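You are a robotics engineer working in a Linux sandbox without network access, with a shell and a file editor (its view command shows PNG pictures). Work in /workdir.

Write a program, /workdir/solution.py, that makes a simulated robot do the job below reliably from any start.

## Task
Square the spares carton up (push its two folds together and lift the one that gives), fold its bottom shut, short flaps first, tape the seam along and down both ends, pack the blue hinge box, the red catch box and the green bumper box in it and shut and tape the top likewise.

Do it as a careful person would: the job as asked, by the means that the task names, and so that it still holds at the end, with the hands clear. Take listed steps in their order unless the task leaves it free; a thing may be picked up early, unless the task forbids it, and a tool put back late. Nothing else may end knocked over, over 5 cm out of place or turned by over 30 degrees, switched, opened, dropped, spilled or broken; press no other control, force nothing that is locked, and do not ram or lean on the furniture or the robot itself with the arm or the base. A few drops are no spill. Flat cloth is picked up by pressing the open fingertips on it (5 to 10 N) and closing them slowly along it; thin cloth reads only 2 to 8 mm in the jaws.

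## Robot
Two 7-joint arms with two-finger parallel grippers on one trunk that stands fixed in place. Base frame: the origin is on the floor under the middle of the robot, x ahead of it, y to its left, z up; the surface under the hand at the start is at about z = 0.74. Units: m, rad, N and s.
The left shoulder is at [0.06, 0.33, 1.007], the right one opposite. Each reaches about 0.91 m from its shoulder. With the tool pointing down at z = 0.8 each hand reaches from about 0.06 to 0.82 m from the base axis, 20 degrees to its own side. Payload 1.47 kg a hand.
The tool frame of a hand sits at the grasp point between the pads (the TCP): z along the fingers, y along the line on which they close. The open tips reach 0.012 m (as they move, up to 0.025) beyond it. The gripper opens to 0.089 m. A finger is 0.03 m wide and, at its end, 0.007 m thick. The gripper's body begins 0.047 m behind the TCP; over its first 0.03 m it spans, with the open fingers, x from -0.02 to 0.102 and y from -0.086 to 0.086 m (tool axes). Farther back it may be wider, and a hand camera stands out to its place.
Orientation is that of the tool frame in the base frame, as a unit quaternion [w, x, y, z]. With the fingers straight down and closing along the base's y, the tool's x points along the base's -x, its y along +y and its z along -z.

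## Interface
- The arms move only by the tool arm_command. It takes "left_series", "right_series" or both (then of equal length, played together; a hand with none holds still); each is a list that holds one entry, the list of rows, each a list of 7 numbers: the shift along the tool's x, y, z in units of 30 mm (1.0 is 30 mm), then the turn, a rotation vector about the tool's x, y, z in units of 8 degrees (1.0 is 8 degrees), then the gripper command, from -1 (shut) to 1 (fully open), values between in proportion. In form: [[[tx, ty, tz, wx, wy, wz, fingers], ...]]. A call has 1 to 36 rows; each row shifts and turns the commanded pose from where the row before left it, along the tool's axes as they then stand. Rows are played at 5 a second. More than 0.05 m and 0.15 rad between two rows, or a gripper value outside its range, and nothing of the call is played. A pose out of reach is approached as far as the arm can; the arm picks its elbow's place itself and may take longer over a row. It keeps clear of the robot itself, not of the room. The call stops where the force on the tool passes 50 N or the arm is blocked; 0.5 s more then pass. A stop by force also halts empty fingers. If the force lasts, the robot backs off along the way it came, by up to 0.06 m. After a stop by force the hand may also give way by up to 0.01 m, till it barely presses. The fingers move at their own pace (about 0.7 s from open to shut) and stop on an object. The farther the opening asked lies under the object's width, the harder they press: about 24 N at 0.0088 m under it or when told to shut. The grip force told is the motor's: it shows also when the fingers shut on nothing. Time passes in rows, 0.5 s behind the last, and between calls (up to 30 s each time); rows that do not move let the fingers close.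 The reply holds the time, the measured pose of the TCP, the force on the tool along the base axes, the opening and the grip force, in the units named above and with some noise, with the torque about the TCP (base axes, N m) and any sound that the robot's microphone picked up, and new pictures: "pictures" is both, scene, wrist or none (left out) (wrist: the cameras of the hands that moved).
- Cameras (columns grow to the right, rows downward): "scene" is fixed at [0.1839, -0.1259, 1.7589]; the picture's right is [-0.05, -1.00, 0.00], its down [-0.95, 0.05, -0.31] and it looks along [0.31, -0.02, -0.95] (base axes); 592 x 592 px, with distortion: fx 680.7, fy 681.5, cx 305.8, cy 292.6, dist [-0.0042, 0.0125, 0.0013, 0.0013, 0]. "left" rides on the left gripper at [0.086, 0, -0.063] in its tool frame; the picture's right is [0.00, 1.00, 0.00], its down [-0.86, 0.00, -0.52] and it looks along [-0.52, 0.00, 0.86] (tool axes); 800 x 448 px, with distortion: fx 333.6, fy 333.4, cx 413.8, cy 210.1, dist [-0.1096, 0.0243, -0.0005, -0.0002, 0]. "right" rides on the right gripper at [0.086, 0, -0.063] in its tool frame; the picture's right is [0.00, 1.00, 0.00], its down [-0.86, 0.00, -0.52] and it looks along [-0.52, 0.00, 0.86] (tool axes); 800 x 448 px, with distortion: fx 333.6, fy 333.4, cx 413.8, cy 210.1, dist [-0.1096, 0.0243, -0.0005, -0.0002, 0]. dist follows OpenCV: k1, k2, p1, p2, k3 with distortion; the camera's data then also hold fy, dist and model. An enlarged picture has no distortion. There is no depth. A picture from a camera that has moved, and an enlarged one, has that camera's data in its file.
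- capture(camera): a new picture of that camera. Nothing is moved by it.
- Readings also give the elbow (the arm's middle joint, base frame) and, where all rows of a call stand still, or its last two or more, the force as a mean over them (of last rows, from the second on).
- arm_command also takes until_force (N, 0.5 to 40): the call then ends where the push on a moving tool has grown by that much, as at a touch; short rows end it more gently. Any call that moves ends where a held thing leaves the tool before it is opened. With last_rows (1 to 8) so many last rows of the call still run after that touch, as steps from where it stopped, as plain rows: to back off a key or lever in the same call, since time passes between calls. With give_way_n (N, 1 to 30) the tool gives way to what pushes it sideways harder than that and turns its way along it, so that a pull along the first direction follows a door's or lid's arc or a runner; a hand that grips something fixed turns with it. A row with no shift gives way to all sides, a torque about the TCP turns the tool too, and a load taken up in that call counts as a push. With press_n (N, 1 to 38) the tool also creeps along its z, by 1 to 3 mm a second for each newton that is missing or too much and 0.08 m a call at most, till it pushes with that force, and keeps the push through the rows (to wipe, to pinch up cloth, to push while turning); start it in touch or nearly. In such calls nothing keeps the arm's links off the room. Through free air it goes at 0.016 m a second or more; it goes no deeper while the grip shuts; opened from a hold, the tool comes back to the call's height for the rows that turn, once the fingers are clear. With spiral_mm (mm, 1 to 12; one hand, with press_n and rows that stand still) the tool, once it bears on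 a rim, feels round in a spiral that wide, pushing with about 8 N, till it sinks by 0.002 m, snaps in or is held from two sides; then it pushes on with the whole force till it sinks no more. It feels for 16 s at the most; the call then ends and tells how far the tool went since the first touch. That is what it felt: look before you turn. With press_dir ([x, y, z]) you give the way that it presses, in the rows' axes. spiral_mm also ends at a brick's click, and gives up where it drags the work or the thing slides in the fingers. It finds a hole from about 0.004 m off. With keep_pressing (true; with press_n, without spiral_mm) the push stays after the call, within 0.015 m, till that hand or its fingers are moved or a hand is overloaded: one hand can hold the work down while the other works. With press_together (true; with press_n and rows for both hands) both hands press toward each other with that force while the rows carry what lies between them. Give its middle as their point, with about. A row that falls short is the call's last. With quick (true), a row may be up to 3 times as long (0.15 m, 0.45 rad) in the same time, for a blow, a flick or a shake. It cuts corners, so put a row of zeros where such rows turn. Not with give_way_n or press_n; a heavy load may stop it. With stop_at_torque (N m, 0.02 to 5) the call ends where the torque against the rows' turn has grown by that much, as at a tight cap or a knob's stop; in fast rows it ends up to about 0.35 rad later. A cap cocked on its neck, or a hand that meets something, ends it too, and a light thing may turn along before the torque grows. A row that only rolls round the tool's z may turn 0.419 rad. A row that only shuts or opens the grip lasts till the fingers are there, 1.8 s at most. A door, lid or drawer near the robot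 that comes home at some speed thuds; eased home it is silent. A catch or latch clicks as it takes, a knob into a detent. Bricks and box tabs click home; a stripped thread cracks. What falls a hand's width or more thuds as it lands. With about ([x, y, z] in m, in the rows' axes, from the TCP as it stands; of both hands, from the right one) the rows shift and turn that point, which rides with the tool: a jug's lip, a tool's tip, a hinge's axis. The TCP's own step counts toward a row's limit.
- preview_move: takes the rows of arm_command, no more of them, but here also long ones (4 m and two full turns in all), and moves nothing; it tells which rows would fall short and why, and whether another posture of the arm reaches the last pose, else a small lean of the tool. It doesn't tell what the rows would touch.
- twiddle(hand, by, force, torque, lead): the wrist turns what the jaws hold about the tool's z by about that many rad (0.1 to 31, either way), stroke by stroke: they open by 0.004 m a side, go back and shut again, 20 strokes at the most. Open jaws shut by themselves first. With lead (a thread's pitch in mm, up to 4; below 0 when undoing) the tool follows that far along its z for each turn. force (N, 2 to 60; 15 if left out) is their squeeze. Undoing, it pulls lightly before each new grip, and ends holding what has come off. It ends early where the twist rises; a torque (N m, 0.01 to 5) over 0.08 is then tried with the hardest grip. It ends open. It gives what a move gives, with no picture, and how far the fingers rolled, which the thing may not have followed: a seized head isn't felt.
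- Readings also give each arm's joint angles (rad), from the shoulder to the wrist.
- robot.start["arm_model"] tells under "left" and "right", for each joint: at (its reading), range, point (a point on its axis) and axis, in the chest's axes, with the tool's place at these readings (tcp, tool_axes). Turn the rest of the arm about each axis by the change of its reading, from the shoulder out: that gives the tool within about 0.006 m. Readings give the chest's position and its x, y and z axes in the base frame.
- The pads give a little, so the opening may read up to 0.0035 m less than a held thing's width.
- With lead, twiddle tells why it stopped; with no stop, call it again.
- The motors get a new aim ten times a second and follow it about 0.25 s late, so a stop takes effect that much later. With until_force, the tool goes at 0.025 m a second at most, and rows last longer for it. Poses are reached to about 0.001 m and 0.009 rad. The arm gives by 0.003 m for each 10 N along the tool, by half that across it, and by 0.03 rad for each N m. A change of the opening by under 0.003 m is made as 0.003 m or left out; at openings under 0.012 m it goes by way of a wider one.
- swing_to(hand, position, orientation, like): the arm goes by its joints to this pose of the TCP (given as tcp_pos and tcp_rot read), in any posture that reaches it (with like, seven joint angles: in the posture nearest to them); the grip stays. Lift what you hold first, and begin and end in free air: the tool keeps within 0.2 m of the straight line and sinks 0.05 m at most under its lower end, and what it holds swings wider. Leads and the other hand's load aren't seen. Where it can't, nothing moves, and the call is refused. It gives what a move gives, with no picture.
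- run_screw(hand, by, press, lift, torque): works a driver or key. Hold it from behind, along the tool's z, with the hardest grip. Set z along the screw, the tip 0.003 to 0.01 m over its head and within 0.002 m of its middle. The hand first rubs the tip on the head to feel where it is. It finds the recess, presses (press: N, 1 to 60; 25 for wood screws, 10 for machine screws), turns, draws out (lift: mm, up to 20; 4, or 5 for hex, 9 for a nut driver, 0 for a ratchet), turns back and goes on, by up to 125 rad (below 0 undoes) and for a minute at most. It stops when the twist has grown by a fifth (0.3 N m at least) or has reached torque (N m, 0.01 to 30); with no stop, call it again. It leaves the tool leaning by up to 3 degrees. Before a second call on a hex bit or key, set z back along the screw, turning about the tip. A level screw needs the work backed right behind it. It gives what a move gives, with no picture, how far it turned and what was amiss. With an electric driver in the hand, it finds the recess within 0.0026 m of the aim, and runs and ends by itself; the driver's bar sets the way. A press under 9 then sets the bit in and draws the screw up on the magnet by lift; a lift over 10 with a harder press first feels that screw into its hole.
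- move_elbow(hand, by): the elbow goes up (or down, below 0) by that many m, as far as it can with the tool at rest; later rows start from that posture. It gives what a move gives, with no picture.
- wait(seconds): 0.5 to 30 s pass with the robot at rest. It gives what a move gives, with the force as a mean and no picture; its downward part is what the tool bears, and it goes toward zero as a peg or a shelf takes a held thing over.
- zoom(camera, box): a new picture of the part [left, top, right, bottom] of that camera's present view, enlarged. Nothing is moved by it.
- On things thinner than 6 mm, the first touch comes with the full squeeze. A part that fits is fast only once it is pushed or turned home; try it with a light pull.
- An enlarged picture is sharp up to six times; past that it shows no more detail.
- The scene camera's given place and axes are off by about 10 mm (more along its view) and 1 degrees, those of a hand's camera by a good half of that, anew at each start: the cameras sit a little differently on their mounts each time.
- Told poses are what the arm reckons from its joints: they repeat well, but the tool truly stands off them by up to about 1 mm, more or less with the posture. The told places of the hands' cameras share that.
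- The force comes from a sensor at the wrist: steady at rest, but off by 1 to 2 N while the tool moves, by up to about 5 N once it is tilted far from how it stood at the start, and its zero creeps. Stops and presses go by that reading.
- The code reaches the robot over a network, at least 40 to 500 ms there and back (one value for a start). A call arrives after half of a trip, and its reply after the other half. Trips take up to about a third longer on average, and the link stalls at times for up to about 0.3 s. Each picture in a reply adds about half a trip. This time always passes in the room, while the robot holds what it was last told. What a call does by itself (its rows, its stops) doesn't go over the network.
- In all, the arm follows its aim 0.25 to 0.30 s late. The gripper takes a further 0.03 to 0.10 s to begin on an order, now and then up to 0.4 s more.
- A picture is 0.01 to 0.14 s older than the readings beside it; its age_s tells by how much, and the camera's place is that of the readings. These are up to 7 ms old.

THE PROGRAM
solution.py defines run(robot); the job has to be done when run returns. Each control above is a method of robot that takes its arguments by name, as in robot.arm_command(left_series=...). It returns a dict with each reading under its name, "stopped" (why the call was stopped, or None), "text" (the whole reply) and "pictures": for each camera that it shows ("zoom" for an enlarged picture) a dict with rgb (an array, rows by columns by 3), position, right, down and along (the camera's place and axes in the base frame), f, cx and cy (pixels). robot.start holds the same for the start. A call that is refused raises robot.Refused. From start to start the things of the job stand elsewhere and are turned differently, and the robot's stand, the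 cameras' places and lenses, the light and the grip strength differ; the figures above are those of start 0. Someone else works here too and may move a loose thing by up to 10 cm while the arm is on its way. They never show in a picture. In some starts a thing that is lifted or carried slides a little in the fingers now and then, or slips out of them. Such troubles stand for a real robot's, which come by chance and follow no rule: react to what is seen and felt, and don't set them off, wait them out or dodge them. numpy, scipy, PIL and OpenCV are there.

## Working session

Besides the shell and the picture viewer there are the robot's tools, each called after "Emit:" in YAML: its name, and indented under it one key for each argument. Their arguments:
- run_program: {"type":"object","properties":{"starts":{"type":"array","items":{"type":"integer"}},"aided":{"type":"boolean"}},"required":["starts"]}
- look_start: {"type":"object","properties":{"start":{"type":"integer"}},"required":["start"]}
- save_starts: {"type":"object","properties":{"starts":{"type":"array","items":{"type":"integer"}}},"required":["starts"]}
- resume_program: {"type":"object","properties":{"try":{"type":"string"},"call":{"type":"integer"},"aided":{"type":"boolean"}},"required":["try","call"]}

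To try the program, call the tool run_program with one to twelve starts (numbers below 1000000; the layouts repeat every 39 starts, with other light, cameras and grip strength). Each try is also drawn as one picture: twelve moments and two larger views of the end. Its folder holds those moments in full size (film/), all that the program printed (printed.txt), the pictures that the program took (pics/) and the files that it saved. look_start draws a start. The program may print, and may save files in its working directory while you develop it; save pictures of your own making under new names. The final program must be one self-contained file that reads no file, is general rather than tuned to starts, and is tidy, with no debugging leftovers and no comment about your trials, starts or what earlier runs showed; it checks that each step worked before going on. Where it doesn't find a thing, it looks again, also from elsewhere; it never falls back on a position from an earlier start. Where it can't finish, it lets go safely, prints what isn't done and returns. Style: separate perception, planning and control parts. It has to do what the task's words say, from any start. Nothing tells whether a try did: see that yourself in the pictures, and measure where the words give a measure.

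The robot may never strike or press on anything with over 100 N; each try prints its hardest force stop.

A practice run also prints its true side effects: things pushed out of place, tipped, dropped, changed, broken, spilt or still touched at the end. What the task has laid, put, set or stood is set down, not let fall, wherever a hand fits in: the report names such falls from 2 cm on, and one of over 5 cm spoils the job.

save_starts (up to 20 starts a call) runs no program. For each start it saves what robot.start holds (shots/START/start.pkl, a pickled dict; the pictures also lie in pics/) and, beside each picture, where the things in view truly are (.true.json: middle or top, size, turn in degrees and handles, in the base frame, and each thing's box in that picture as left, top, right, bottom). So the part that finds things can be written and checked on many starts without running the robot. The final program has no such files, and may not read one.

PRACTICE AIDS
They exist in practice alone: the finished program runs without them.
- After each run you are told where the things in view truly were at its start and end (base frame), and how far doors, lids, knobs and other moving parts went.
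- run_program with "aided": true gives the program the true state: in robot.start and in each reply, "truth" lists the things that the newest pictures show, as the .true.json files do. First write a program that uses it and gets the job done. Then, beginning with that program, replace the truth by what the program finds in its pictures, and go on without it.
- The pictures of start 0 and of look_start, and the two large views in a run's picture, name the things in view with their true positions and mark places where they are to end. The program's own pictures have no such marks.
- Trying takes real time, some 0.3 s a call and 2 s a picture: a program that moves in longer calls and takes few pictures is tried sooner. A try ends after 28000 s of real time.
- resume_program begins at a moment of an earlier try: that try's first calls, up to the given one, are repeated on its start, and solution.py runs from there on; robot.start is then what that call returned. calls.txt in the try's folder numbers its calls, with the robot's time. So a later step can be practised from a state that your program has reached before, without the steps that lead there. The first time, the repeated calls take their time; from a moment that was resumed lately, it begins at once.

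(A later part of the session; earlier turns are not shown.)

```bash
cd /workdir; cat prog/p2_planning.py
```

```text
# ======================================================================================
# Planning: the arms' kinematics
# ======================================================================================

USUAL_POSTURE = np.array([0.0, 0.3, 0.0, 1.6, 0.0, 1.2, 0.0])


class ArmModel:
    """Tells which poses an arm reaches, and which way round its wrist has to turn to get there."""

    def __init__(self, start, hand):
        data = start["arm_model"][hand]
        origin, chest = np.array(start["chest position"]), np.array(start["chest axes"])
        self.zero = np.array(data["at"])
        self.low, self.high = np.array(data["range"]).T
        self.low[5] = -0.35  # the arm does not follow a line on which its wrist would flip over
        self.points = origin + np.array(data["point"]) @ chest
        self.axes = np.array([unit(axis) for axis in data["axis"]]) @ chest
        x, _, z = np.array(data["tool_axes"]) @ chest
        self.tool = Pose(origin + np.array(data["tcp"]) @ chest, frame(z, x))
        self.shoulder = self.points[0]

    def chain(self, joints):
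        """The tool's pose, and a point on each joint's axis and that axis."""
        turn, shift = np.eye(3), np.zeros(3)
        points, axes = np.empty((7, 3)), np.empty((7, 3))
        for i, angle in enumerate(joints - self.zero):
            points[i], axes[i] = turn @ self.points[i] + shift, turn @ self.axes[i]
            step = rotation(axes[i] * angle)
            turn, shift = step @ turn, step @ (shift - points[i]) + points[i]
        return Pose(turn @ self.tool.p + shift, turn @ self.tool.R), points, axes

    def solve(self, goal, joints, rounds=50):
        """The joint angles for `goal` that are found from `joints`, elbow high, and the error that is left."""
        for i in range(rounds):
            tool, points, axes = self.chain(joints)
            error = np.r_[goal.p - tool.p, 0.3 * rotation_vector(goal.R @ tool.R.T)]
            jacobian = np.vstack([np.cross(axes, tool.p - points).T, 0.3 * axes.T])
            inverse = jacobian.T @ np.linalg.inv(jacobian @ jacobian.T + 1e-4 * np.eye(6))
            step = inverse @ error * min(1.0, 0.1 / (norm(error) + 1e-9))
            if i < 0.7 * rounds:
                wish = np.maximum(0, self.low + 0.4 - joints) - np.maximum(0, joints - self.high + 0.4)
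                wish[:3] += 0.5 * np.cross(axes[:3], points[3] - points[:3])[:, 2]
                step += wish - inverse @ jacobian @ wish
            joints = np.clip(joints + step * min(1.0, 0.4 / (abs(step).max() + 1e-9)), self.low, self.high)
        return joints, norm(error)

    def posture(self, goal, near=USUAL_POSTURE):
        """The best joint angles for `goal` near the given ones, and the error that is left."""
        def cost(solution):
            joints, error = solution
            leeway = min(0.3, (joints - self.low).min(), (self.high - joints).min())
            return 1000 * error + abs(joints - near) @ [1, 1, 1, 1, 0.7, 0.5, 0.2] - 5 * leeway
        return min((self.solve(goal, np.r_[near[:4], np.clip(near[4] + roll, -3, 3), near[5], twist])
                    for roll in (0, 1.5, -1.5) for twist in (-2, 0, 2)), key=cost)

    def reaches(self, goal, leeway=0.025):
        """Whether `goal` is in reach, with some length of arm and some turn of the joints to spare."""
        joints, error = self.posture(goal.moved(unit(goal.p - self.shoulder) * leeway))
        return error < 1e-3 and min((joints - self.low).min(), (self.high - joints).min()) > 0.15

    def reaches_easily(self, goal):
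        """Whether it reaches `goal` with its wrist well bent, where a short move needs no wide turn of a joint."""
        joints, _ = self.posture(goal)
        return joints[5] > 0.3 and abs(joints[4]) < 2.0 and self.reaches(goal)

    def follows(self, path):
        """Whether the arm gets down to the first pose, and from each to the next, without a change of posture."""
        joints, _ = self.posture(path[0])
        for pose in [path[0].moved(Z * HOVER)] + path:
            joints, error = self.solve(pose, joints)
            if error > 1e-3 or min((joints - self.low).min(), (self.high - joints).min()) < 0.15:
                return False
        return True

    def within_reach(self, goal):
        """`goal`, drawn in toward the shoulder if the arm is too short for it."""
        inward = unit((self.shoulder - goal.p) * [1, 1, 0])
        while norm(goal.backed(0.2).p - self.shoulder) > 0.62 and not self.reaches(goal, 0.01):
            goal = goal.moved(inward * 0.03)
        return goal

    def transit(self, start, goal, joints, goal_joints):
        """Rows along the straight line to `goal`, turned as the joints would turn the tool; or None."""
        count = 2
        while count < 100:
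            rows = [Pose(start.p + (goal.p - start.p) * s, self.chain(joints + (goal_joints - joints) * s)[0].R, goal.gap)
                    for s in np.arange(1, count) / count] + [goal]
            turns = [norm(rotation_vector(a.R.T @ b.R)) for a, b in zip([start] + rows, rows)]
            if norm(goal.p - start.p) / count < 0.045 and max(turns) < 0.14:
                return rows
            count += 1 + count // 6
        return None


def is_contorted(joints, planned):
    """Whether the wrist has gone round the other way than planned, or the shoulder has wound itself up."""
    return abs(joints[4] - planned[4]) > 2.5 or abs(joints[0] - joints[2]) > 2.6


# ======================================================================================
# Planning: where the work is done, and where to look from
# ======================================================================================

# The carton's places: at each of them both arms reach all that they have to do there.
FOR_SQUARING = Carton(LYING, np.array([0.525, -0.03]), rad(-109), FLAT_CORNER)
FOR_TURNING = Carton(LYING, np.array([0.50, -0.06]), rad(-102))
FOR_TAPING = Carton(BOTTOM_UP, np.array([0.44, -0.18]), rad(-127))
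HOVER = 0.10  # the height above a grasp from which the hand takes a last look
LOOK_BEARING = {"left": rad(75), "right": rad(-60)}
ASIDE = {"left": Pose(np.array([0.34, 0.47, 1.12]), leaning(-X, 0.0), OPEN),
         "right": Pose(np.array([0.40, -0.42, 1.06]), leaning(-X, 0.0), OPEN)}


def look_pose(target, bearing, out, up):
    """The pose whose camera, `out` from the target toward `bearing` and `up` above it, looks at it."""
    axes = leaning(-level(bearing), math.atan2(out, up) - CAMERA_PITCH)
    return Pose(target + level(bearing) * out + Z * up - axes @ CAMERA_PLACE, axes, OPEN)


def looks_at(target, turn=0.0, out=0.27, up=0.33):
    """Poses for both hands to look at something from either side; `turn` brings them round toward the robot."""
    target = np.clip(target, [0.38, -0.25, TABLE], [0.58, 0.1, 1.0])
    return {hand: look_pose(target, LOOK_BEARING[hand] - SIDE[hand] * turn, out, up) for hand in HANDS}


def overviews(ahead):
    """Poses from which the two cameras see the table from above, `ahead` of the robot."""
    return {hand: look_pose(on_table([ahead, y]), 0.0, 0.0, 0.48) for hand, y in (("left", 0.18), ("right", -0.33))}


# ======================================================================================
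# Planning: the carton
# ======================================================================================

SQUEEZE_GAP, CLAMP_GAP, STRADDLE_GAP = 0.05, 0.06, 0.065
CLAMP_SLOPE = rad(35)


def next_slide(carton):
    """The flat carton after one more slide toward the place for squaring; a wide turn takes two."""
    turn = wrap(FOR_SQUARING.heading - carton.heading)
    heading = carton.heading + (turn if abs(turn) < rad(60) else turn / 2)
    return replace(FOR_SQUARING, xy=(FOR_SQUARING.middle - level(heading) * WIDTH / 2)[:2], heading=heading)


def drag_path(carton, goal):
    """Each hand's waypoints for sliding the carton to `goal`, pressed flat under its shut fingertips."""
    carton = replace(carton, corner=FLAT_CORNER)
    turn = wrap(goal.heading - carton.heading)
    skew = -pi / 2 - turn / 2 - carton.heading  # keeps the hands side by side all the way
    spread = 1 / max(abs(cos(skew)) / 0.14, abs(sin(skew)) / 0.10)
    stages = [(carton.middle, carton.heading)]
    stages += [(goal.middle, carton.heading + turn * s) for s in np.linspace(0, 1, 2 + int(abs(turn) / rad(10)))]
    paths = {}
    for hand in HANDS:
        axes = leaning(level(SIDE[hand] * rad(25)), rad(22), level(-SIDE[hand] * rad(20)))
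        paths[hand] = [fingertips_at(middle + level(heading + skew) * SIDE[hand] * spread + Z * 0.012, axes, SHUT)
                       for middle, heading in stages]
    return paths


def at_fold(carton, hand, lean, distance=0.0):
    """The hand behind its fold of the lying carton, the heels of its fingertips on the table.

    The lean sets how high the leading edges of the fingertips are.
    """
    inward = -SIDE[hand] * carton.along
    fold = on_table(carton.xy) - inward * (LENGTH / 2 + (WIDTH if hand == "right" else 0.0))
    edge = fold - inward * distance + Z * 2 * FINGER_HALF_WIDTH * sin(lean)
    return fingertips_at(edge, leaning(inward, lean), SQUEEZE_GAP, x=-FINGER_HALF_WIDTH)


def lifted_fold(carton, corner):
    """Where the fold that gives is when the carton has opened to the angle `corner`."""
    return on_table(carton.xy, CARD) + carton.along * (LENGTH / 2 + WIDTH * cos(corner)) + Z * WIDTH * sin(corner)


def lift_path(carton, touching, squeeze, corners):
    """Each hand's waypoints, from the poses where they touch the folds; `squeeze` eases as the carton opens."""
    paths = {hand: [] for hand in HANDS}
    for corner in corners:
        share = np.interp(corner, np.radians([4, 7, 10, 15, 25, 40]), [1.0, 0.9, 0.73, 0.45, 0.23, 0.08])
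        below_fold = np.interp(corner, np.radians([25, 50]), [0.0, 0.004])
        rise = lifted_fold(carton, corner) - lifted_fold(carton, FLAT_CORNER) - Z * below_fold
        paths["left"].append(touching["left"].moved(carton.along * squeeze * share))
        paths["right"].append(touching["right"].moved(rise - carton.along * squeeze * share))
    return paths


def backstop(carton, corner):
    """The left hand at the foot of its end wall, leaning back so that the wall can come over."""
    lean, lift = rad(44), 0.002
    height = 2 * FINGER_HALF_WIDTH * sin(lean) + lift - CARD
    inward = min(0.019, (height * cos(corner) - CARD) / sin(corner))
    return at_fold(carton, "left", lean, -inward).moved(Z * lift)


def straddle(carton, corner, pressing):
    """The right hand astride the lifted fold: one finger behind the end wall, the other over the upper wall."""
    lean = rad(25)
    axes = leaning(-carton.along, lean, carton.across)
    depth = STRADDLE_GAP * sin(lean) + pressing
    tip = (lifted_fold(carton, corner) + (carton.along + Z) * CARD
           - Z * depth - carton.along * depth * min(math.tan(lean), 1 / math.tan(corner)))
    return fingertips_at(tip, axes, STRADDLE_GAP, y=math.copysign(STRADDLE_GAP / 2, axes[:, 1] @ carton.along))


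def on_folds(carton, corner):
    """Both hands as they push the lying carton over; as it gets stiffer, the right one keeps it from rearing up."""
    pressing = np.interp(corner, np.radians([35, 65]), [-0.005, 0.003])
    return {"left": backstop(carton, corner), "right": straddle(carton, corner, pressing)}


def clamp(middle, heading, roll, spread=0.0):
    """Both hands with their fingertips on the end walls, or `spread` away; they turn the carton by `roll`."""
    up = Z * cos(roll) + level(heading + pi / 2) * sin(roll)
    poses = {}
    for hand in HANDS:
        outward = SIDE[hand] * level(heading)
        axes = frame(-outward * cos(CLAMP_SLOPE) - up * sin(CLAMP_SLOPE), -up)
        poses[hand] = fingertips_at(middle + outward * (LENGTH / 2 + CARD + spread), axes, CLAMP_GAP,
                                    x=-FINGER_HALF_WIDTH)
    return poses


def next_carry(carton, stance):
    """The carton after one more carry on its way to stand for taping, and the angles between which the hands roll."""
    same, swapped = carton.flaps, np.roll(carton.flaps, 4)
    if carton.stance == stance:
        return replace(FOR_TAPING, stance=stance, flaps=same), np.radians([15, 15])
    if carton.stance == BOTTOM_UP:
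        return replace(FOR_TURNING, flaps=swapped), np.radians([20, -70])
    if stance == BOTTOM_UP:
        return replace(FOR_TAPING, flaps=swapped), np.radians([-68, 22])
    return replace(FOR_TURNING, stance=UPRIGHT, flaps=same), np.radians([45, -45])


def carry_path(carton, goal, rolls, spread):
    """Each hand's waypoints for taking the clamped carton to just above `goal`, rolling from one angle to the other."""
    turn = wrap(goal.heading - carton.heading)
    height = 0.16 if rolls[0] != rolls[1] else carton.middle[2] - TABLE + 0.015
    stages = [clamp(on_table(carton.xy + (goal.xy - carton.xy) * s, height), carton.heading + turn * s,
                    rolls[0] + (rolls[1] - rolls[0]) * s, spread) for s in np.linspace(0, 1, 13)]
    return together(stages + [clamp(goal.middle + Z * 0.008, goal.heading, rolls[1], spread)])


def on_flap(wall, angle, radius, axes, side=1):
    """Shut fingertips on the outer (1) or inner (-1) side of a wall's upper flap, `radius` from the crease."""
    flap = flap_of(wall, angle)
    _, face, way = flap.axes.T
    clear = CARD / 2 + FINGER_HALF_WIDTH * abs(face @ axes[:, 0]) + FINGER_THICKNESS * abs(face @ axes[:, 1])
    return fingertips_at(flap.middle + way * (radius - FLAP / 2) + face * side * clear, axes, SHUT)


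def on_short_flaps(carton, angle):
    walls = {hand: carton.walls()[i] for hand, i in SHORT_FLAPS.items()}
    return {hand: on_flap(wall, angle, 0.052, leaning(-wall.axes[:, 1], rad(20))) for hand, wall in walls.items()}


def on_long_flaps(carton, angle, radius=0.05):
    walls = {hand: carton.walls()[i] for hand, i in LONG_FLAPS.items()}
    return {hand: on_flap(wall, angle, radius, leaning(-wall.axes[:, 1], rad(40), -carton.along))
            for hand, wall in walls.items()}


def inside_long_flaps(carton, angle):
    walls = {hand: carton.walls()[i] for hand, i in LONG_FLAPS.items()}
    return {hand: on_flap(wall, angle, 0.056, leaning(-wall.axes[:, 1], rad(22), -carton.along), side=-1)
            for hand, wall in walls.items()}


def sweep(poses_at, start, end):
    """Each hand's path through the poses that belong to the angles from `start` to `end`."""
    return together([poses_at(angle) for angle in np.linspace(start, end, 2 + int(abs(end - start) / rad(8)))])


def together(stages):
    """Each hand's path through a list of poses for both."""
    return {hand: [stage[hand] for stage in stages] for hand in stages[0]}


def shifted(poses, shift):
    return {hand: pose.moved(shift) for hand, pose in poses.items()}


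def parted(poses, carton, distance):
    """The poses with each hand that much farther out toward its end of the carton."""
    return {hand: pose.moved(SIDE[hand] * carton.along * distance) for hand, pose in poses.items()}


# ======================================================================================
# Planning: the tape gun
# ======================================================================================

# The hand in the gun's axes. It leans so that the handle rests against its body and the gun cannot droop.
GUN_HOLD = Pose(GUN_GRIP, leaning(X, rad(47), X))
GUN_GAP = 0.05


def above_gun(gun):
    return gun.place.then(GUN_HOLD).moved(Z * 0.12).backed(0.03).opened(OPEN)


def gun_overview(gun):
    """A pose from which the right camera sees the whole gun."""
    target = on_table(np.clip(gun.xy, [0.42, -0.55], [0.9, -0.1]))
    return look_pose(target, 0.0, min(0.0, 0.7 - target[0]), 0.36)


def taping_pose(carton, hold, along, up, tilt, across=0.0):
    """The hand's pose with the roller `along` the seam and `up` from its middle; the handle leads by `tilt`."""
    nose = -Z * cos(tilt) - carton.along * sin(tilt)
    axes = frame(carton.across, nose)
    roller = carton.top + carton.along * along + carton.across * across + Z * up
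    return Pose(roller + axes @ (hold.p - GUN_ROLLER), axes @ hold.R)


def carrying_pose(carton):
    """The hand's pose with the gun hanging nose down over the table beside the carton, and higher than that."""
    return taping_pose(carton, GUN_HOLD, 0.05, 0.085, rad(32), 0.14)


# A place with room to turn a gun that has fallen, and how it lies there before it is turned over.
FOR_FLIPPING = Gun.lying(np.array([0.58, -0.48]), pi, UPSIDE_DOWN)


def on_handle(gun, along, turn, lean):
    """The hand on the lying gun's handle; `turn` is from the nose to the way in which its tips lead."""
    ahead = level(gun.heading + turn)
    return Pose(on_table(gun.place.apply(GUN_GRIP * Y + X * along), 0.032), leaning(ahead, lean, ahead))


def rescue_paths(gun, home):
    """Waypoints for a hand on the handle of the fallen gun that bring it nearer to lying at home; the best first."""
    if gun.is_at(FOR_FLIPPING, 0.03, rad(15)):  # end over end, swivelling between the pads
        yield [on_handle(gun, -0.13, pi, rad(lean)).moved(level(gun.heading) * toward_nose + Z * up)
               for toward_nose, up, lean in ((0.0, 0.0, 10), (0.02, 0.12, 10), (0.06, 0.24, 10), (0.10, 0.31, 10),
                                             (0.12, 0.32, 65), (0.14, 0.25, 60), (0.20, 0.17, 50), (0.245, 0.08, 45),
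                                             (0.26, 0.003, 40))]
    turn = wrap((home if gun.stance == RIGHT_WAY_UP else FOR_FLIPPING).heading - gun.heading)
    xy = home.xy if gun.stance == RIGHT_WAY_UP and abs(turn) < rad(45) else FOR_FLIPPING.xy
    for share, lean, way in itertools.product((1.0, 0.5, 0.25), np.radians([10, 30]), (0.0, pi)):
        stages = [gun] + [Gun.lying(xy, gun.heading + turn * share * s, gun.stance) for s in np.linspace(0, 1, 9)]
        start, *slide = [on_handle(stage, GUN_HANDLE.middle[0], way, lean) for stage in stages]
        tipped = Pose(start.p + Z * 0.012, rotation(-level(gun.heading) * rad(50)) @ start.R)
        yield [start] + ([tipped] if gun.stance == ON_EDGE else slide)


# ======================================================================================
# Planning: the boxes
# ======================================================================================

PACKING_DEPTH, MOVING_DEPTH = 0.013, 0.024  # how far below a box's top the fingertips go
PACKING_LEAN = rad(9)  # keeps the camera clear of the carton's side
FINGER_ROOM = 0.008
CLEAR_SPOT = np.array([0.52, 0.22])  # boxes that cannot be gripped where they lie are drawn toward it
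NEAREST_SAFE = 0.37  # the table's edge may be anywhere nearer to the robot than this
# Where the boxes go along the carton, in turn, and how far the hand rolls to keep its knuckles off the end wall.
SLOTS = [(-0.060, rad(22)), (0.062, rad(-22)), (0.002, 0.0)]


@dataclass(frozen=True)
class Grasp:
    """A way to take a box: the hand, the turn of its camera from the box's length, its lean and its depth."""
    hand: str
    turn: float
    lean: float
    depth: float

    def width(self, box):
        return box.size[1 if abs(sin(self.turn)) < 0.5 else 0]

    def pose(self, box):
        ahead = level(box.heading + self.turn)
        height = max(box.size[2] - self.depth, 0.006 + FINGER_HALF_WIDTH * sin(self.lean))
        tips = on_table(box.xy, height) + ahead * 0.012 * sin(self.lean)
        pose = fingertips_at(tips, leaning(ahead, self.lean, ahead), self.width(box))
        return pose.opened(min(self.width(box) + 2 * FINGER_ROOM, OPEN))


def distance_to_box(point, box):
    offset = abs(rotation(Z * box.heading)[:2, :2].T @ (point[:2] - box.xy))
    return norm(np.maximum(offset - np.array(box.size[:2]) / 2, 0))


def room_taken(carton):
    """The upright carton with its long flaps splayed, as a box to keep the hands away from."""
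    return Box("card", carton.xy, carton.heading, (LENGTH + 0.02, WIDTH + 1.8 * FLAP, LONG_WALL + FLAP))


def hand_clearance(pose, obstacles):
    """How near the hand's body comes to the obstacles on its way down to `pose`."""
    return min((distance_to_box(point, obstacle) for point in pose.apply(HAND_OUTLINE) for obstacle in obstacles
                if point[2] < TABLE + obstacle.size[2] + 0.015), default=1.0)


def grasp_clearance(grasp, box, obstacles):
    """How near the open fingers and the hand's body come to the obstacles."""
    pose = grasp.pose(box)
    ahead = level(box.heading + grasp.turn)
    corners = [on_table(box.xy) + pose.R[:, 1] * side * (pose.gap / 2 + 0.02) + ahead * x
               for side in (-1, 1) for x in (FINGER_HALF_WIDTH, 0.0, -FINGER_HALF_WIDTH - 0.03 * sin(grasp.lean))]
    return min([hand_clearance(pose, obstacles)]
               + [distance_to_box(corner, obstacle) for corner in corners for obstacle in obstacles])


def choose_grasp(box, obstacles, models, hands, turns, leans, depth):
    """The most upright grasp that is in reach and has room, or None. A box that stands on end has none."""
    def awkwardness(grasp):
        outward = unit(on_table(box.xy) - on_table(models[grasp.hand].shoulder))
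        return grasp.lean + 0.1 * hands.index(grasp.hand) - 0.1 * level(box.heading + grasp.turn) @ outward
    grasps = [Grasp(*way, depth) for way in itertools.product(hands, turns, leans) if box.size[2] < box.size[0]]
    for grasp in sorted(grasps, key=awkwardness):
        if grasp.width(box) < OPEN - 0.01 and grasp_clearance(grasp, box, obstacles) > 0.003 and all(
                models[grasp.hand].reaches(grasp.pose(box).moved(Z * up)) for up in (0.0, HOVER)):
            return grasp
    return None


def packing_grasp(box, obstacles, models):
    return choose_grasp(box, obstacles, models, ("left",), (0.0, pi), [PACKING_LEAN], PACKING_DEPTH)


def moving_grasp(box, obstacles, models):
    turns, leans = np.radians([0, 180, 90, -90]), np.radians([10, 25, 40, 52])
    return choose_grasp(box, obstacles, models, HANDS, turns, leans, MOVING_DEPTH)


def distance_between(a, b):
    return min(distance_to_box(corner, q) for p, q in ((a, b), (b, a)) for corner in p.blocks()[0].corners())


def in_the_way(box, carton):
    """Whether the box lies where the carton is to be slid and squared, or where the left hand works at it."""
    goal = FOR_SQUARING
    start = replace(carton, corner=FLAT_CORNER).middle if carton.stance == LYING else goal.middle
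    outlines = [Box("card", (start + (goal.middle - start) * s)[:2], carton.heading, FLAT_SIZE)
                for s in np.linspace(0.2, 1, 9)]
    discs = [(goal.middle, 0.222)] + [(goal.middle - goal.along * distance, 0.065) for distance in (0.20, 0.25, 0.30)]
    return (any(distance_to_box(middle, box) < radius for middle, radius in discs)
            or any(distance_between(box, outline) < 0.02 for outline in outlines))


def parking(box, grasp, obstacles, carton, models):
    """The box at the nearest free place beside the work, where the left hand can take it later; or None."""
    spots = [xy for xy in grid((0.39, 0.70), (0.15, 0.31), 0.016) if all(norm(xy - o.xy) > 0.115 for o in obstacles)]
    for xy in sorted(spots, key=lambda xy: norm(xy - box.xy) - 2 * xy[1]):
        for ahead in np.radians([10, 55, 100]):
            place = replace(box, xy=xy, heading=ahead - grasp.turn)
            if (not in_the_way(place, carton) and grasp_clearance(grasp, place, obstacles) > 0.01 and all(
                    models[grasp.hand].reaches_easily(grasp.pose(place).moved(Z * up)) for up in (0.0, HOVER))):
                return place
    return None


def pull_path(box, obstacles, models):
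    """A hand, where its shut fingertips press on the box, and where they draw it to; they lean no more than they must."""
    def toward(xy):
        return unit(on_table(xy) - on_table(box.xy))
    away = [-toward(obstacle.xy) for obstacle in obstacles]
    hands = sorted(HANDS, key=lambda hand: norm(models[hand].shoulder[:2] - box.xy))
    for distance, way, hand in itertools.product((0.15, 0.07), [toward(CLEAR_SPOT)] + away, hands):
        for back, lean in itertools.product([toward(models[hand].shoulder)] + away, range(10, 61, 10)):
            start = fingertips_at(on_table(box.xy, box.size[2]) - back * 0.004, leaning(-back, rad(lean), -back), SHUT,
                                  x=-FINGER_HALF_WIDTH)
            path = [start.moved(way * gone) for gone in np.linspace(0, distance, 4)]
            if (box.xy[0] + way[0] * distance > NEAREST_SAFE and all(hand_clearance(pose, obstacles) > 0.003 for pose in path)
                    and models[hand].reaches(path[0]) and models[hand].reaches(path[-1])):
                return hand, path[0], path[-1]
    raise Failure(f"the {box.colour} box lies out of reach")


def packing_path(carton, grasp, box, slot):
    """The hand's poses above the carton, and when the box that it holds meets the carton's floor."""
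    along, roll = slot
    placed = replace(box, xy=carton.xy + carton.along[:2] * along, heading=carton.heading + pi / 2 - grasp.turn)
    pose = grasp.pose(placed).moved(Z * 2 * CARD)
    edge = on_table(placed.xy, 2 * CARD) + carton.along * math.copysign(box.size[1] / 2, roll)
    turn = rotation(carton.across * roll)
    pose = Pose(edge + turn @ (pose.p - edge), turn @ pose.R)
    return pose.moved(Z * 0.19 + carton.along * 0.03 * np.sign(roll)), pose


def spreading_pose(carton):
    """Shut fingertips between the two boxes at the carton's ends."""
    tips = on_table(carton.xy, 0.021) + carton.along * SLOTS[2][0]
    return fingertips_at(tips, leaning(carton.across, PACKING_LEAN, carton.across), SHUT)
```

```bash
cd /workdir; cat prog/p3_control.py; cat prog/dev.py; cat tools/mk.py
```

```text
# ======================================================================================
# Control
# ======================================================================================

ROW_SECONDS, ROW_SHIFT, ROW_TURN, MOST_ROWS = 0.2, 0.03, rad(8), 36
TOUCHED, BLOCKED, TOO_FAR, DROPPED = "met something", "was blocked", "could not reach", "lost what it held"


class Arms:
    """Moves the two hands along paths given in the base frame, and keeps the latest readings."""

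    def __init__(self, robot):
        self.robot = robot
        self.readings = dict(robot.start)
        self.models = {hand: ArmModel(robot.start, hand) for hand in HANDS}
        self.aim = {hand: self.pose(hand) for hand in HANDS}
        self.loads = {}  # the width of what a hand holds

    # ---- readings

    def _note(self, reply):
        self.readings.update(reply)
        return reply

    def pose(self, hand):
        w, x, y, z = self.readings[hand + "_tcp_rot"]
        return Pose(np.array(self.readings[hand + "_tcp_pos"]), Rotation.from_quat([x, y, z, w]).as_matrix(),
                    min(self.readings[hand + "_finger_gap"], OPEN))

    def forces(self):
        return {hand: np.array(self.readings[hand + "_ft_force"]) for hand in HANDS}

    def joints(self, hand):
        return np.array(self.readings[hand + "_joint angles"])

    def picture(self, hand):
        return self._note(self.robot.capture(camera=hand))["pictures"][hand]

    def wait(self, seconds):
        self._note(self.robot.wait(seconds=seconds))

    # ---- playing rows

    def _settle(self, *hands):
        """Takes the measured poses as the commanded ones, as the robot does after a stop."""
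        for hand in hands:
            self.aim[hand] = self.pose(hand).opened(self.aim[hand].gap)

    def _rows(self, hand, poses):
        rows = []
        for pose in poses:
            last = self.aim[hand]
            self.aim[hand] = pose = pose.opened(last.gap if pose.gap is None else pose.gap)
            shift = last.R.T @ (pose.p - last.p) / ROW_SHIFT
            turn = rotation_vector(last.R.T @ pose.R) / ROW_TURN
            rows.append([*shift.tolist(), *turn.tolist(), float(np.clip(2 * pose.gap / OPEN - 1, -1, 1))])
        return rows

    def _lost_a_load(self):
        before = len(self.loads)
        self.loads = {hand: width for hand, width in self.loads.items() if self.pose(hand).gap > width / 2}
        return len(self.loads) < before

    def _play(self, paths, **options):
        """Plays one pose a row. Returns None, or why it ended early."""
        row, count = 0, len(next(iter(paths.values())))
        while row < count:
            series = {hand + "_series": [self._rows(hand, path[row:row + MOST_ROWS])] for hand, path in paths.items()}
            reply = self._note(self.robot.arm_command(pictures="none", **series, **options))
            stopped, too_far = reply["stopped"], "out of reach" in reply["text"]
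            self._settle(*(HANDS if stopped else paths if too_far else ()))
            if self._lost_a_load():
                return DROPPED
            if not stopped:
                if too_far:
                    return TOO_FAR
                row += MOST_ROWS
            elif "left the tool" in stopped:  # also told when fingers merely cease to press on something
                row += max(int(re.search(r"row (\d+)", stopped).group(1)) - 1, 0)
            else:
                return TOUCHED if "as much as was asked" in stopped else BLOCKED
        return None

    # ---- moves

    def attempt(self, paths, speed=0.15, spin=0.6, hold=1, **options):
        """Goes through each hand's waypoints, the hands in step. Returns None, or why it ended early."""
        paths = {hand: path if isinstance(path, list) else [path] for hand, path in paths.items()}
        rows = {hand: [] for hand in paths}
        here = {hand: self.aim[hand] for hand in paths}
        for i in range(max(map(len, paths.values()))):
            there = {hand: path[min(i, len(path) - 1)] for hand, path in paths.items()}
            turns = {hand: rotation_vector(here[hand].R.T @ there[hand].R) for hand in paths}
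            seconds = max(max(norm(there[hand].p - here[hand].p) / speed, norm(turns[hand]) / spin) for hand in paths)
            steps = max(1, math.ceil(seconds / ROW_SECONDS))
            for hand in paths:
                a, b = here[hand], there[hand]
                rows[hand] += [Pose(a.p + (b.p - a.p) * s, a.R @ rotation(turns[hand] * s), b.gap)
                               for s in np.arange(1, steps + 1) / steps]
            here = there
        return self._play({hand: path + path[-1:] * hold for hand, path in rows.items()}, **options)

    def move(self, paths, **options):
        """As `attempt`, for paths that have to be followed to their end."""
        why = self.attempt(paths, **options)
        if why:
            raise Failure(f"a hand {why}")

    def approach(self, paths, force=7.0):
        """Goes slowly along paths that should be free, but are not if something has been moved."""
        self.move(paths, speed=0.025, until_force=force)

    def touch(self, paths, force=3.0, speed=0.025):
        """Goes along the paths until a hand meets something. Tells whether one did."""
        why = self.attempt(paths, speed=speed, hold=0, until_force=force)
        if why in (TOO_FAR, DROPPED):
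            raise Failure(f"a hand {why}")
        return why is not None

    def push(self, wanted, most, free=None, give=0.0006):
        """Shifts the hands in short steps until each pushes as wanted: {hand: [(direction, force), ...]}.

        No hand goes farther than `most`. `free` is what the hands felt before they touched,
        and `give` about how far they yield for each newton.
        """
        free, start = free or self.forces(), dict(self.aim)
        pushes = [(hand, way, force) for hand in wanted for way, force in wanted[hand]]
        slack = np.array([0.8 + 0.06 * force for _, _, force in pushes])
        gains, last = np.full(len(pushes), give), np.zeros(len(pushes))
        for _ in range(20):
            missing = np.array([force + (self.forces()[hand] - free[hand]) @ way for hand, way, force in pushes])
            steps = np.clip(missing * gains, -0.006, 0.006) * (abs(missing) > slack)
            gains[steps * last < 0] /= 3
            last = np.where(steps == 0, last, steps)
            if abs(steps).max() < 0.0003:
                return
            goals = {hand: self.aim[hand] for hand in wanted}
            for (hand, way, _), step in zip(pushes, steps):
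                goals[hand] = goals[hand].moved(way * step)
            if any(norm(goals[hand].p - start[hand].p) > most for hand in wanted):
                break
            self.move(goals, speed=0.03)
        if np.any(missing > 2 * slack):
            raise Failure("a hand found nothing to push on")

    def grip(self, hand, width):
        """Shuts the jaws. Tells whether they hold something of this width."""
        self._play({hand: [self.aim[hand].opened(SHUT)] * 3})
        if abs(self.pose(hand).gap - width) < 0.005:
            self.loads[hand] = width
        return hand in self.loads

    def release(self, hand, gap):
        self.loads.pop(hand, None)
        self._play({hand: [self.aim[hand].opened(gap)] * 3})

    def set_down(self, hand, pose, gap):
        """Lowers what the hand holds from just above `pose` until it stands, and opens the jaws to `gap`."""
        self.touch({hand: pose.moved(-Z * 0.012).opened(None)}, force=2.5, speed=0.015)
        self.release(hand, gap)

    # ---- through free air

    def rise(self, hands, height, speed=0.2):
        """Lifts those of the hands that are lower straight up to `height`, as far as their reach allows."""
        low = {hand: self.models[hand].within_reach(self.aim[hand].at_height(height))
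               for hand in hands if self.aim[hand].p[2] < height - 0.005}
        why = low and self.attempt(low, speed=speed, hold=0)
        if why in (BLOCKED, DROPPED):
            raise Failure(f"a hand {why}")

    def travel(self, goals):
        """Goes straight to the goals, each wrist turning the way round that its joints allow."""
        planned = {hand: self.models[hand].posture(goal, self.joints(hand))[0] for hand, goal in goals.items()}
        paths = {hand: self.models[hand].transit(self.aim[hand], goal, self.joints(hand), planned[hand])
                 for hand, goal in goals.items()}
        why = TOO_FAR
        if all(paths.values()):
            count = max(map(len, paths.values()))
            why = self._play({hand: path + path[-1:] * (count + 2 - len(path)) for hand, path in paths.items()})
        if why in (BLOCKED, DROPPED):
            raise Failure(f"a hand {why}")
        for hand, goal in goals.items():
            if why:
                self.swing(hand, goal)
            elif hand not in self.loads and is_contorted(self.joints(hand), planned[hand]):
                with suppress(Failure):
                    self.swing(hand, goal)
            self._settle(hand)

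    def go_over(self, goals, height):
        """Rises to `height`, and travels at no less to above the goals."""
        self.rise(goals, height)
        self.travel({hand: self.models[hand].within_reach(goal.at_height(max(goal.p[2], height)))
                     for hand, goal in goals.items()})

    def swing(self, hand, goal):
        """Goes to `goal` by the joints, into the arm's usual posture."""
        x, y, z, w = Rotation.from_matrix(goal.R).as_quat().tolist()
        like, _ = self.models[hand].posture(goal)
        try:
            self._note(self.robot.swing_to(hand=hand, position=goal.p.tolist(), orientation=[w, x, y, z],
                                           like=like.tolist()))
        except self.robot.Refused as refusal:
            raise Failure(f"the {hand} arm found no way ({refusal})") from None
        self._settle(hand)
        self.move({hand: goal})
        self._settle(hand)


# ================= DEV HARNESS (not part of the final program) =================
import base64, pickle, time, traceback, os, functools, sys
from scipy.optimize import least_squares
LOGF = open('log.txt', 'w'); JLOG = open('joints.txt', 'w')
def log(*a): print(*a, file=LOGF, flush=True)
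def f3(v, n=3): return '(' + ','.join(('%.' + str(n) + 'f') % x for x in v) + ')'
def show(t):
    if isinstance(t, Carton): return f"{t.stance} {f3(t.xy,4)} h{math.degrees(t.heading):.1f} a{math.degrees(t.corner):.1f} {f3(np.degrees(t.flaps),0)}"
    if isinstance(t, Box): return f"{t.colour} {f3(t.xy,4)} h{math.degrees(t.heading):.1f}" + ('' if t.size == BOX_SIZES[t.colour] else ' ON SIDE')
    if isinstance(t, Gun): return f"gun {f3(t.place.p,4)} h{math.degrees(t.heading):.1f}" + ('' if t.stance == RIGHT_WAY_UP else ' ' + t.stance)
    if isinstance(t, Pose): return f"pose {f3(t.p,4)} z{f3(t.R[:,2])}"
    return str(t)
class Spy:
    def __init__(s, r, n, model):
        s._r = r; s.n = n; s.start = dict(r.start); s.Refused = r.Refused; s.job = None; s.truth = None
        if model: s.start.update(model)
    def __getattr__(s, name):
        def call(**k):
            try: r = getattr(s._r, name)(**k)
            except s.Refused as e: s.n += 1; log(f'[{s.n}] {name} REFUSED {e}'); raise
            s.n += 1; s.truth = r.get('truth')
            if name in ('capture', 'zoom'): return r
            B = np.c_[s.job.carton.along, s.job.carton.across, Z] if s.job and s.job.carton else np.eye(3)
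            o = f"[{s.n}] {r['clock']:.0f}s " + (name if name != 'arm_command' else 'x%d' % len([v for kk, v in k.items() if 'series' in kk][0][0]))
            for h in HANDS:
                F = B.T @ r[h + '_ft_force']
                if h + '_series' in k or norm(F) > 4 or k.get('hand') == h:
                    o += f" |{h[0]} F{f3(F,1)}"
                    if s.job and h + '_series' in k:
                        e = B.T @ (np.array(r[h + '_tcp_pos']) - s.job.arms.aim[h].p) * 1000
                        if norm(e) > 1.5: o += f" e{f3(e,0)}"
                        w, x, y, z = r[h + '_tcp_rot']; e = np.degrees(B.T @ rotation_vector(Rotation.from_quat([x, y, z, w]).as_matrix() @ s.job.arms.aim[h].R.T))
                        if norm(e) > .8: o += f" r{f3(e,1)}"
                    if r[h + '_gripper_force'] > 3 and r[h + '_finger_gap'] > .003: o += ' g%.1f' % (r[h + '_finger_gap'] * 1000) + '/%.0f' % r[h + '_gripper_force']
            odd = [l for l in r['text'].split('\n') if not l.startswith(('left_', 'right_', 'chest', 'clock', 'left joints', 'right joints'))]
            if odd: o += ' !! ' + ' '.join(odd).replace('approached as far as the arm can', '').replace('the force on the tool changed by as much as was asked', 'touch').split('; the commanded')[0][:160]
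            if 'out of reach' in r['text'] or name in ('swing_to', 'move_elbow'): o += ''.join(f" {h[0]}q{f3(r[h + '_joint angles'],2)} el{f3(r[h + '_elbow'],2)}" for h in HANDS if h + ' hand out' in r['text'] or k.get('hand') == h)
            log(o); JLOG.write(f"{s.n} " + ' '.join(f3(r[h + '_joint angles'],2) + f3(r[h + '_elbow'],2) for h in HANDS) + '\n'); JLOG.flush(); return r
        return call

def things(views):
    return {t['name']: t for v in views for t in (getattr(v, 'truth', None) or v.picture.get('truth') or [])}
def true_carton(views, guess):
    T = {k.replace('spares carton', '').strip(): t for k, t in things(views).items() if 'carton' in k}
    if guess is None or guess.stance == LYING and not guess.flaps.any():
        t = T['inside']; h = rad(t['yaw'])
        a = rad(T['left wall']['now']) if 'left wall' in T else (rad(180 - T['back wall']['now']) if 'back wall' in T else guess.corner)
        return Carton(LYING, np.array(t['top'][:2]) + .045 * level(h + pi / 2)[:2], h if guess is None else guess.heading + wrap(h - guess.heading), a)
    F = [t for k, t in T.items() if k.endswith('flap')]; P = np.array([t['pivot'] for t in F])
    def hinges(c): return np.array([w.middle + e * w.axes[:, 2] * w.half[2] for e in (1, -1) for w in c.walls()])
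    def res(v):
        H = hinges(guess.with_parameters(np.r_[v, guess.flaps])); d = P[:, None] - H[None]
        return np.r_[d[np.arange(len(P)), np.linalg.norm(d, axis=2).argmin(1)].ravel(), 1e-3 * (v[3] - guess.corner)]
    v0 = guess.parameters()[:4].copy(); v0[:2] += (P.mean(0) - guess.middle)[:2] * (len(P) == 8)
    r = least_squares(res, v0); c = guess.with_parameters(np.r_[r.x, guess.flaps]); fl = guess.flaps.copy()
    for t, i in zip(F, np.linalg.norm(P[:, None] - hinges(c)[None], axis=2).argmin(1)): fl[i] = rad(t['now'])
    if abs(r.fun).max() > .004: log('   truth misfit', len(P), abs(r.fun).max())
    return replace(c, flaps=fl)
def true_box(views, colour):
    t = [t for k, t in things(views).items() if k.startswith(colour) and 'box' in k]
    if t and t[0]['tilt'] > 3: log('   box tilted', t[0])
    return Box(colour, np.array(t[0]['centre'][:2]), rad(t[0]['yaw']), BOX_SIZES[colour]) if t else None
def true_gun(views):
    t = next((t for k, t in things(views).items() if 'tape gun' in k), None)
    return Gun.lying(np.array(t['centre'][:2]), rad(t['yaw']), [RIGHT_WAY_UP, ON_EDGE, UPSIDE_DOWN][round(t['tilt'] / 90)]) if t else None
def true_hold(view):
    t = next((t for k, t in things([view]).items() if 'tape gun' in k), None); p, R = view.tool.p, view.tool.R
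    if not t: return None
    c = R.T @ (np.array(t['centre']) - p); h = R.T @ (np.array(t['handles'][0]) - p)
    v = GUN_HOLD.R.T @ Y; u = c - h; u = unit(u - v * (u @ v)); G = np.c_[u, v, np.cross(u, v)]
    return Pose(-G.T @ c, G.T)

SPY = None
COUNT = {}
def enc(o):
    if isinstance(o, (Carton, Box, Gun, Pose, Grasp, Camera)): return ('@', type(o).__name__, {k: enc(v) for k, v in o.__dict__.items()})
    if isinstance(o, dict): return {k: enc(v) for k, v in o.items()}
    if isinstance(o, list): return [enc(v) for v in o]
    return o
def dec(o):
    if isinstance(o, tuple) and len(o) == 3 and isinstance(o[0], str) and o[0] == '@': return globals()[o[1]](**{k: v for k, v in dec(o[2]).items() if k != 'side'})
    if isinstance(o, dict): return {k: dec(v) for k, v in o.items()}
    if isinstance(o, list): return [dec(v) for v in o]
    return o
def keep(tag, views, **more):
    os.makedirs('looks', exist_ok=True)
    for v in views:
        f = f"looks/v{v.picture['n']:04d}.pkl"
        if not os.path.exists(f): pickle.dump(dict(v.picture, rgb=cv2.imencode('.png', v.picture['rgb'])[1], tool=enc(v.tool)), open(f, 'wb'))
    pickle.dump(dict(tag=tag, more=enc(more), views=[v.picture['n'] for v in views], cameras=enc(SPY.job.scene.cameras)),
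                open(f'looks/{SPY.n:04d}_{tag}_{len(os.listdir("looks"))}.pkl', 'wb'))
_picture = Arms.picture
def picture(self, hand):
    p = _picture(self, hand); return dict(p, truth=self.robot.truth, hand=hand, n=self.robot.n)
Arms.picture = picture
def diff(a, b):
    if b is None or a is None: return ''
    if isinstance(a, Carton):
        return f" ERR {f3(np.c_[a.along, a.across][:2].T @ (a.xy - b.xy) * 1000, 1)} h{math.degrees(wrap(a.heading - b.heading)):.1f} a{math.degrees(a.corner - b.corner):.1f} true{f3(np.degrees(b.flaps[:4]), 0)}"
    if isinstance(a, Box): return f" ERR {f3((a.xy - b.xy) * 1000, 1)} h{math.degrees(wrap(a.heading - b.heading, pi)):.1f}"
    if isinstance(a, Gun): return f" ERR {f3((a.xy - b.xy) * 1000, 1)} h{math.degrees(wrap(a.heading - b.heading)):.1f} {b.stance * (b.stance != a.stance)}"
    return f" ERR {f3((a.p - b.p) * 1000, 1)} r{f3(np.degrees(rotation_vector(a.R @ b.R.T)), 1)}"
def watched(name, truth):
    f = globals()[name]
    def g(views, *a, **k):
        t0 = time.process_time(); r = f(views, *a, **k); dt = time.process_time() - t0
        vs = list(views) if isinstance(views, (list, tuple)) else [views]
        if not vs: return r
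        o = f"{show(r[0])} s={r[1]:.2f}" if isinstance(r, tuple) else str(r if not isinstance(r, list) else np.round(r, 3))
        if things(vs) and truth:
            try: o += diff(r[0], truth(vs, r[0], *a, **k))
            except Exception as e: o += f' (no truth {e!r})'
        log(f'  >> {name}[{len(vs)}] {o} {dt:.1f}s'); keep(name, vs, args=list(a), kw=k, result=r[0] if isinstance(r, tuple) else r); return r
    globals()[name] = g
watched('find_flat_carton', lambda v, r, *a: true_carton(v, r))
watched('find_carton', lambda v, r, *a: true_carton(v[-1:], replace(r, flaps=r.flaps + 1e-9)))
watched('find_box', lambda v, r, colour, c: true_box(v, colour))
watched('find_gun', lambda v, r: true_gun(v))
watched('find_gun_hold', lambda v, r, *a: true_hold(v[0]))
watched('find_box_again', lambda v, r, box: true_box(v, box.colour))
for _n in ('find_tape', 'shows_inside'): watched(_n, None)

def pack_state(job):
    return dict(job=enc({k: v for k, v in job.__dict__.items() if k not in ('arms', 'scene')}), aim=enc(job.arms.aim), loads=job.arms.loads,
                scene=enc({k: v for k, v in job.scene.__dict__.items() if k != 'arms'}), n=job.arms.robot.n,
                model={k: job.arms.robot.start[k] for k in ('arm_model', 'chest position', 'chest axes')})
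def where(e): return '>'.join(f.name for f in traceback.extract_tb(e.__traceback__) if f.name not in ('g', 'run', 'persist'))
def traced(name, f):
    @functools.wraps(f)
    def g(self, *a, **k):
        if name == 'let_go':
            e = sys.exc_info()[1]; log('!!!! RETRY', repr(e), where(e)); print('retry @%d' % SPY.n, e, '|', where(e)); snap(self, .3)
            SPY.retries += 1
            if SPY.retries > DEV['retries']: raise KeyboardInterrupt
        COUNT[name, str(a[:1])[:14]] = COUNT.get((name, str(a[:1])[:14]), 0) + 1
        if COUNT[name, str(a[:1])[:14]] > 5 + DEV['retries'] and name not in ('lead_gun', 'park_boxes', 'bring_carton', 'put_box'): print('loop in', name); raise KeyboardInterrupt
        log(f'-- {name}', *[show(x) for x in a if not isinstance(x, (dict, list)) and not callable(x)], f'@{self.arms.robot.n}')
        pickle.dump(pack_state(self), open(f'states/{self.arms.robot.n:04d}.pkl', 'wb'))
        return f(self, *a, **k)
    return g
os.makedirs('states', exist_ok=True)
for _n, _f in list(vars(Job).items()):
    if callable(_f) and not _n.startswith('_') and _n not in ('steps', 'persist', 'go_over', 'is_unhandy', 'step_aside', 'hold_flap', 'hover_at_box', 'hover'): setattr(Job, _n, traced(_n, _f))
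def snap(job, half=.22, at=None):
    if not job.carton: return
    r = job.arms.robot; cam = dict(position=np.array([.184, -.126, 1.759]), right=np.array([-.05, -1, 0]), down=np.array([-.95, .05, -.31]), along=np.array([.31, -.02, -.95]))
    if 'scene' in r.start.get('pictures', {}): cam = {k: np.array(r.start['pictures']['scene'][k]) for k in cam}
    d = (job.carton.middle if at is None else at) - cam['position']; z = d @ cam['along']; k = min(half * 680 / z, 295)
    u = np.clip(300 + 680 * (d @ cam['right']) / z, k, 592 - k); v = np.clip(296 + 680 * (d @ cam['down']) / z, k, 592 - k)
    r.zoom(camera='scene', box=[int(u - k), int(v - k), int(u + k), int(v + k)])
    log('   snap', ' '.join(f"{''.join(w[:2] if i == 0 else w[0] for i, w in enumerate(t['name'].split()[2:]))}={t['now']:.0f}" for t in r.truth or [] if 'now' in t),
        *[f"{t['name'][:3]}{f3(np.c_[job.carton.along, job.carton.across, Z].T @ (np.array(t['centre']) - on_table(job.carton.xy)))}y{(t['yaw'] - math.degrees(job.carton.heading)) % 180:.0f}t{t['tilt']:.0f}" for t in r.truth or [] if t['name'].endswith(' box') and norm(np.array(t['centre'][:2]) - job.carton.xy) < .15])
def run(robot):
    global SPY
    st = pickle.loads(base64.b64decode(DEV['state'])) if DEV['state'] else None
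    SPY = spy = Spy(robot, st['n'] if st else 0, st and st['model']); job = Job(spy); spy.job = job; spy.retries = 0; t0 = time.process_time()
    if st: job.__dict__.update(dec(st['job'])); job.arms.aim = dec(st['aim']); job.arms.loads = st['loads']; job.scene.__dict__.update(dec(st['scene']))
    try:
        if 'experiment' in globals(): experiment(job)
        else:
            for i, (name, step) in list(enumerate(job.steps()))[DEV['first']:DEV['last']]:
                log(f'==== step {i} {name} @{spy.n}'); job.persist(step)
        log('FINISHED'); print('finished @%d' % spy.n)
    except KeyboardInterrupt: log('FAILED too many retries')
    except Exception as e:
        log('FAILED', ''.join(traceback.format_exception(e)[-4:]) if not isinstance(e, Failure) else repr(e) + ' in ' + where(e))
        print('FAILED', repr(e), where(e))
        try: snap(job, .3)
        except Exception: pass
    pickle.dump(pack_state(job), open(f'states/{spy.n:04d}.pkl', 'wb')); log('end @%d cpu %.0f' % (spy.n, time.process_time() - t0))
#!/usr/bin/env python3
"""mk.py final | mk.py [-t] [-s TRY:CALL] [-f first] [-l last] [-x exp.py]"""
import sys,argparse,base64,glob,os,py_compile
os.chdir('/workdir')
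src=''.join(open(f).read() for f in sorted(glob.glob('prog/p[0-9]*.py')))
if sys.argv[1:]!=['final']:
    a=argparse.ArgumentParser(); a.add_argument('-r',type=int,default=6); a.add_argument('-s'); a.add_argument('-f',type=int,default=0); a.add_argument('-l',type=int,default=99); a.add_argument('-x'); a=a.parse_args()
    st=None
    if a.s:
        t,n=a.s.split(':'); st=base64.b64encode(open(glob.glob(f'runs/{t}*/states/{int(n):04d}.pkl')[0],'rb').read()).decode()
    src+=f"\nDEV={dict(retries=a.r,state=st,first=a.f,last=a.l)!r}\n"+open('prog/dev.py').read()+(open(a.x).read() if a.x else '')
open('solution.py','w').write(src); py_compile.compile('solution.py',doraise=True); print('built',len(src.split('\n')))
```

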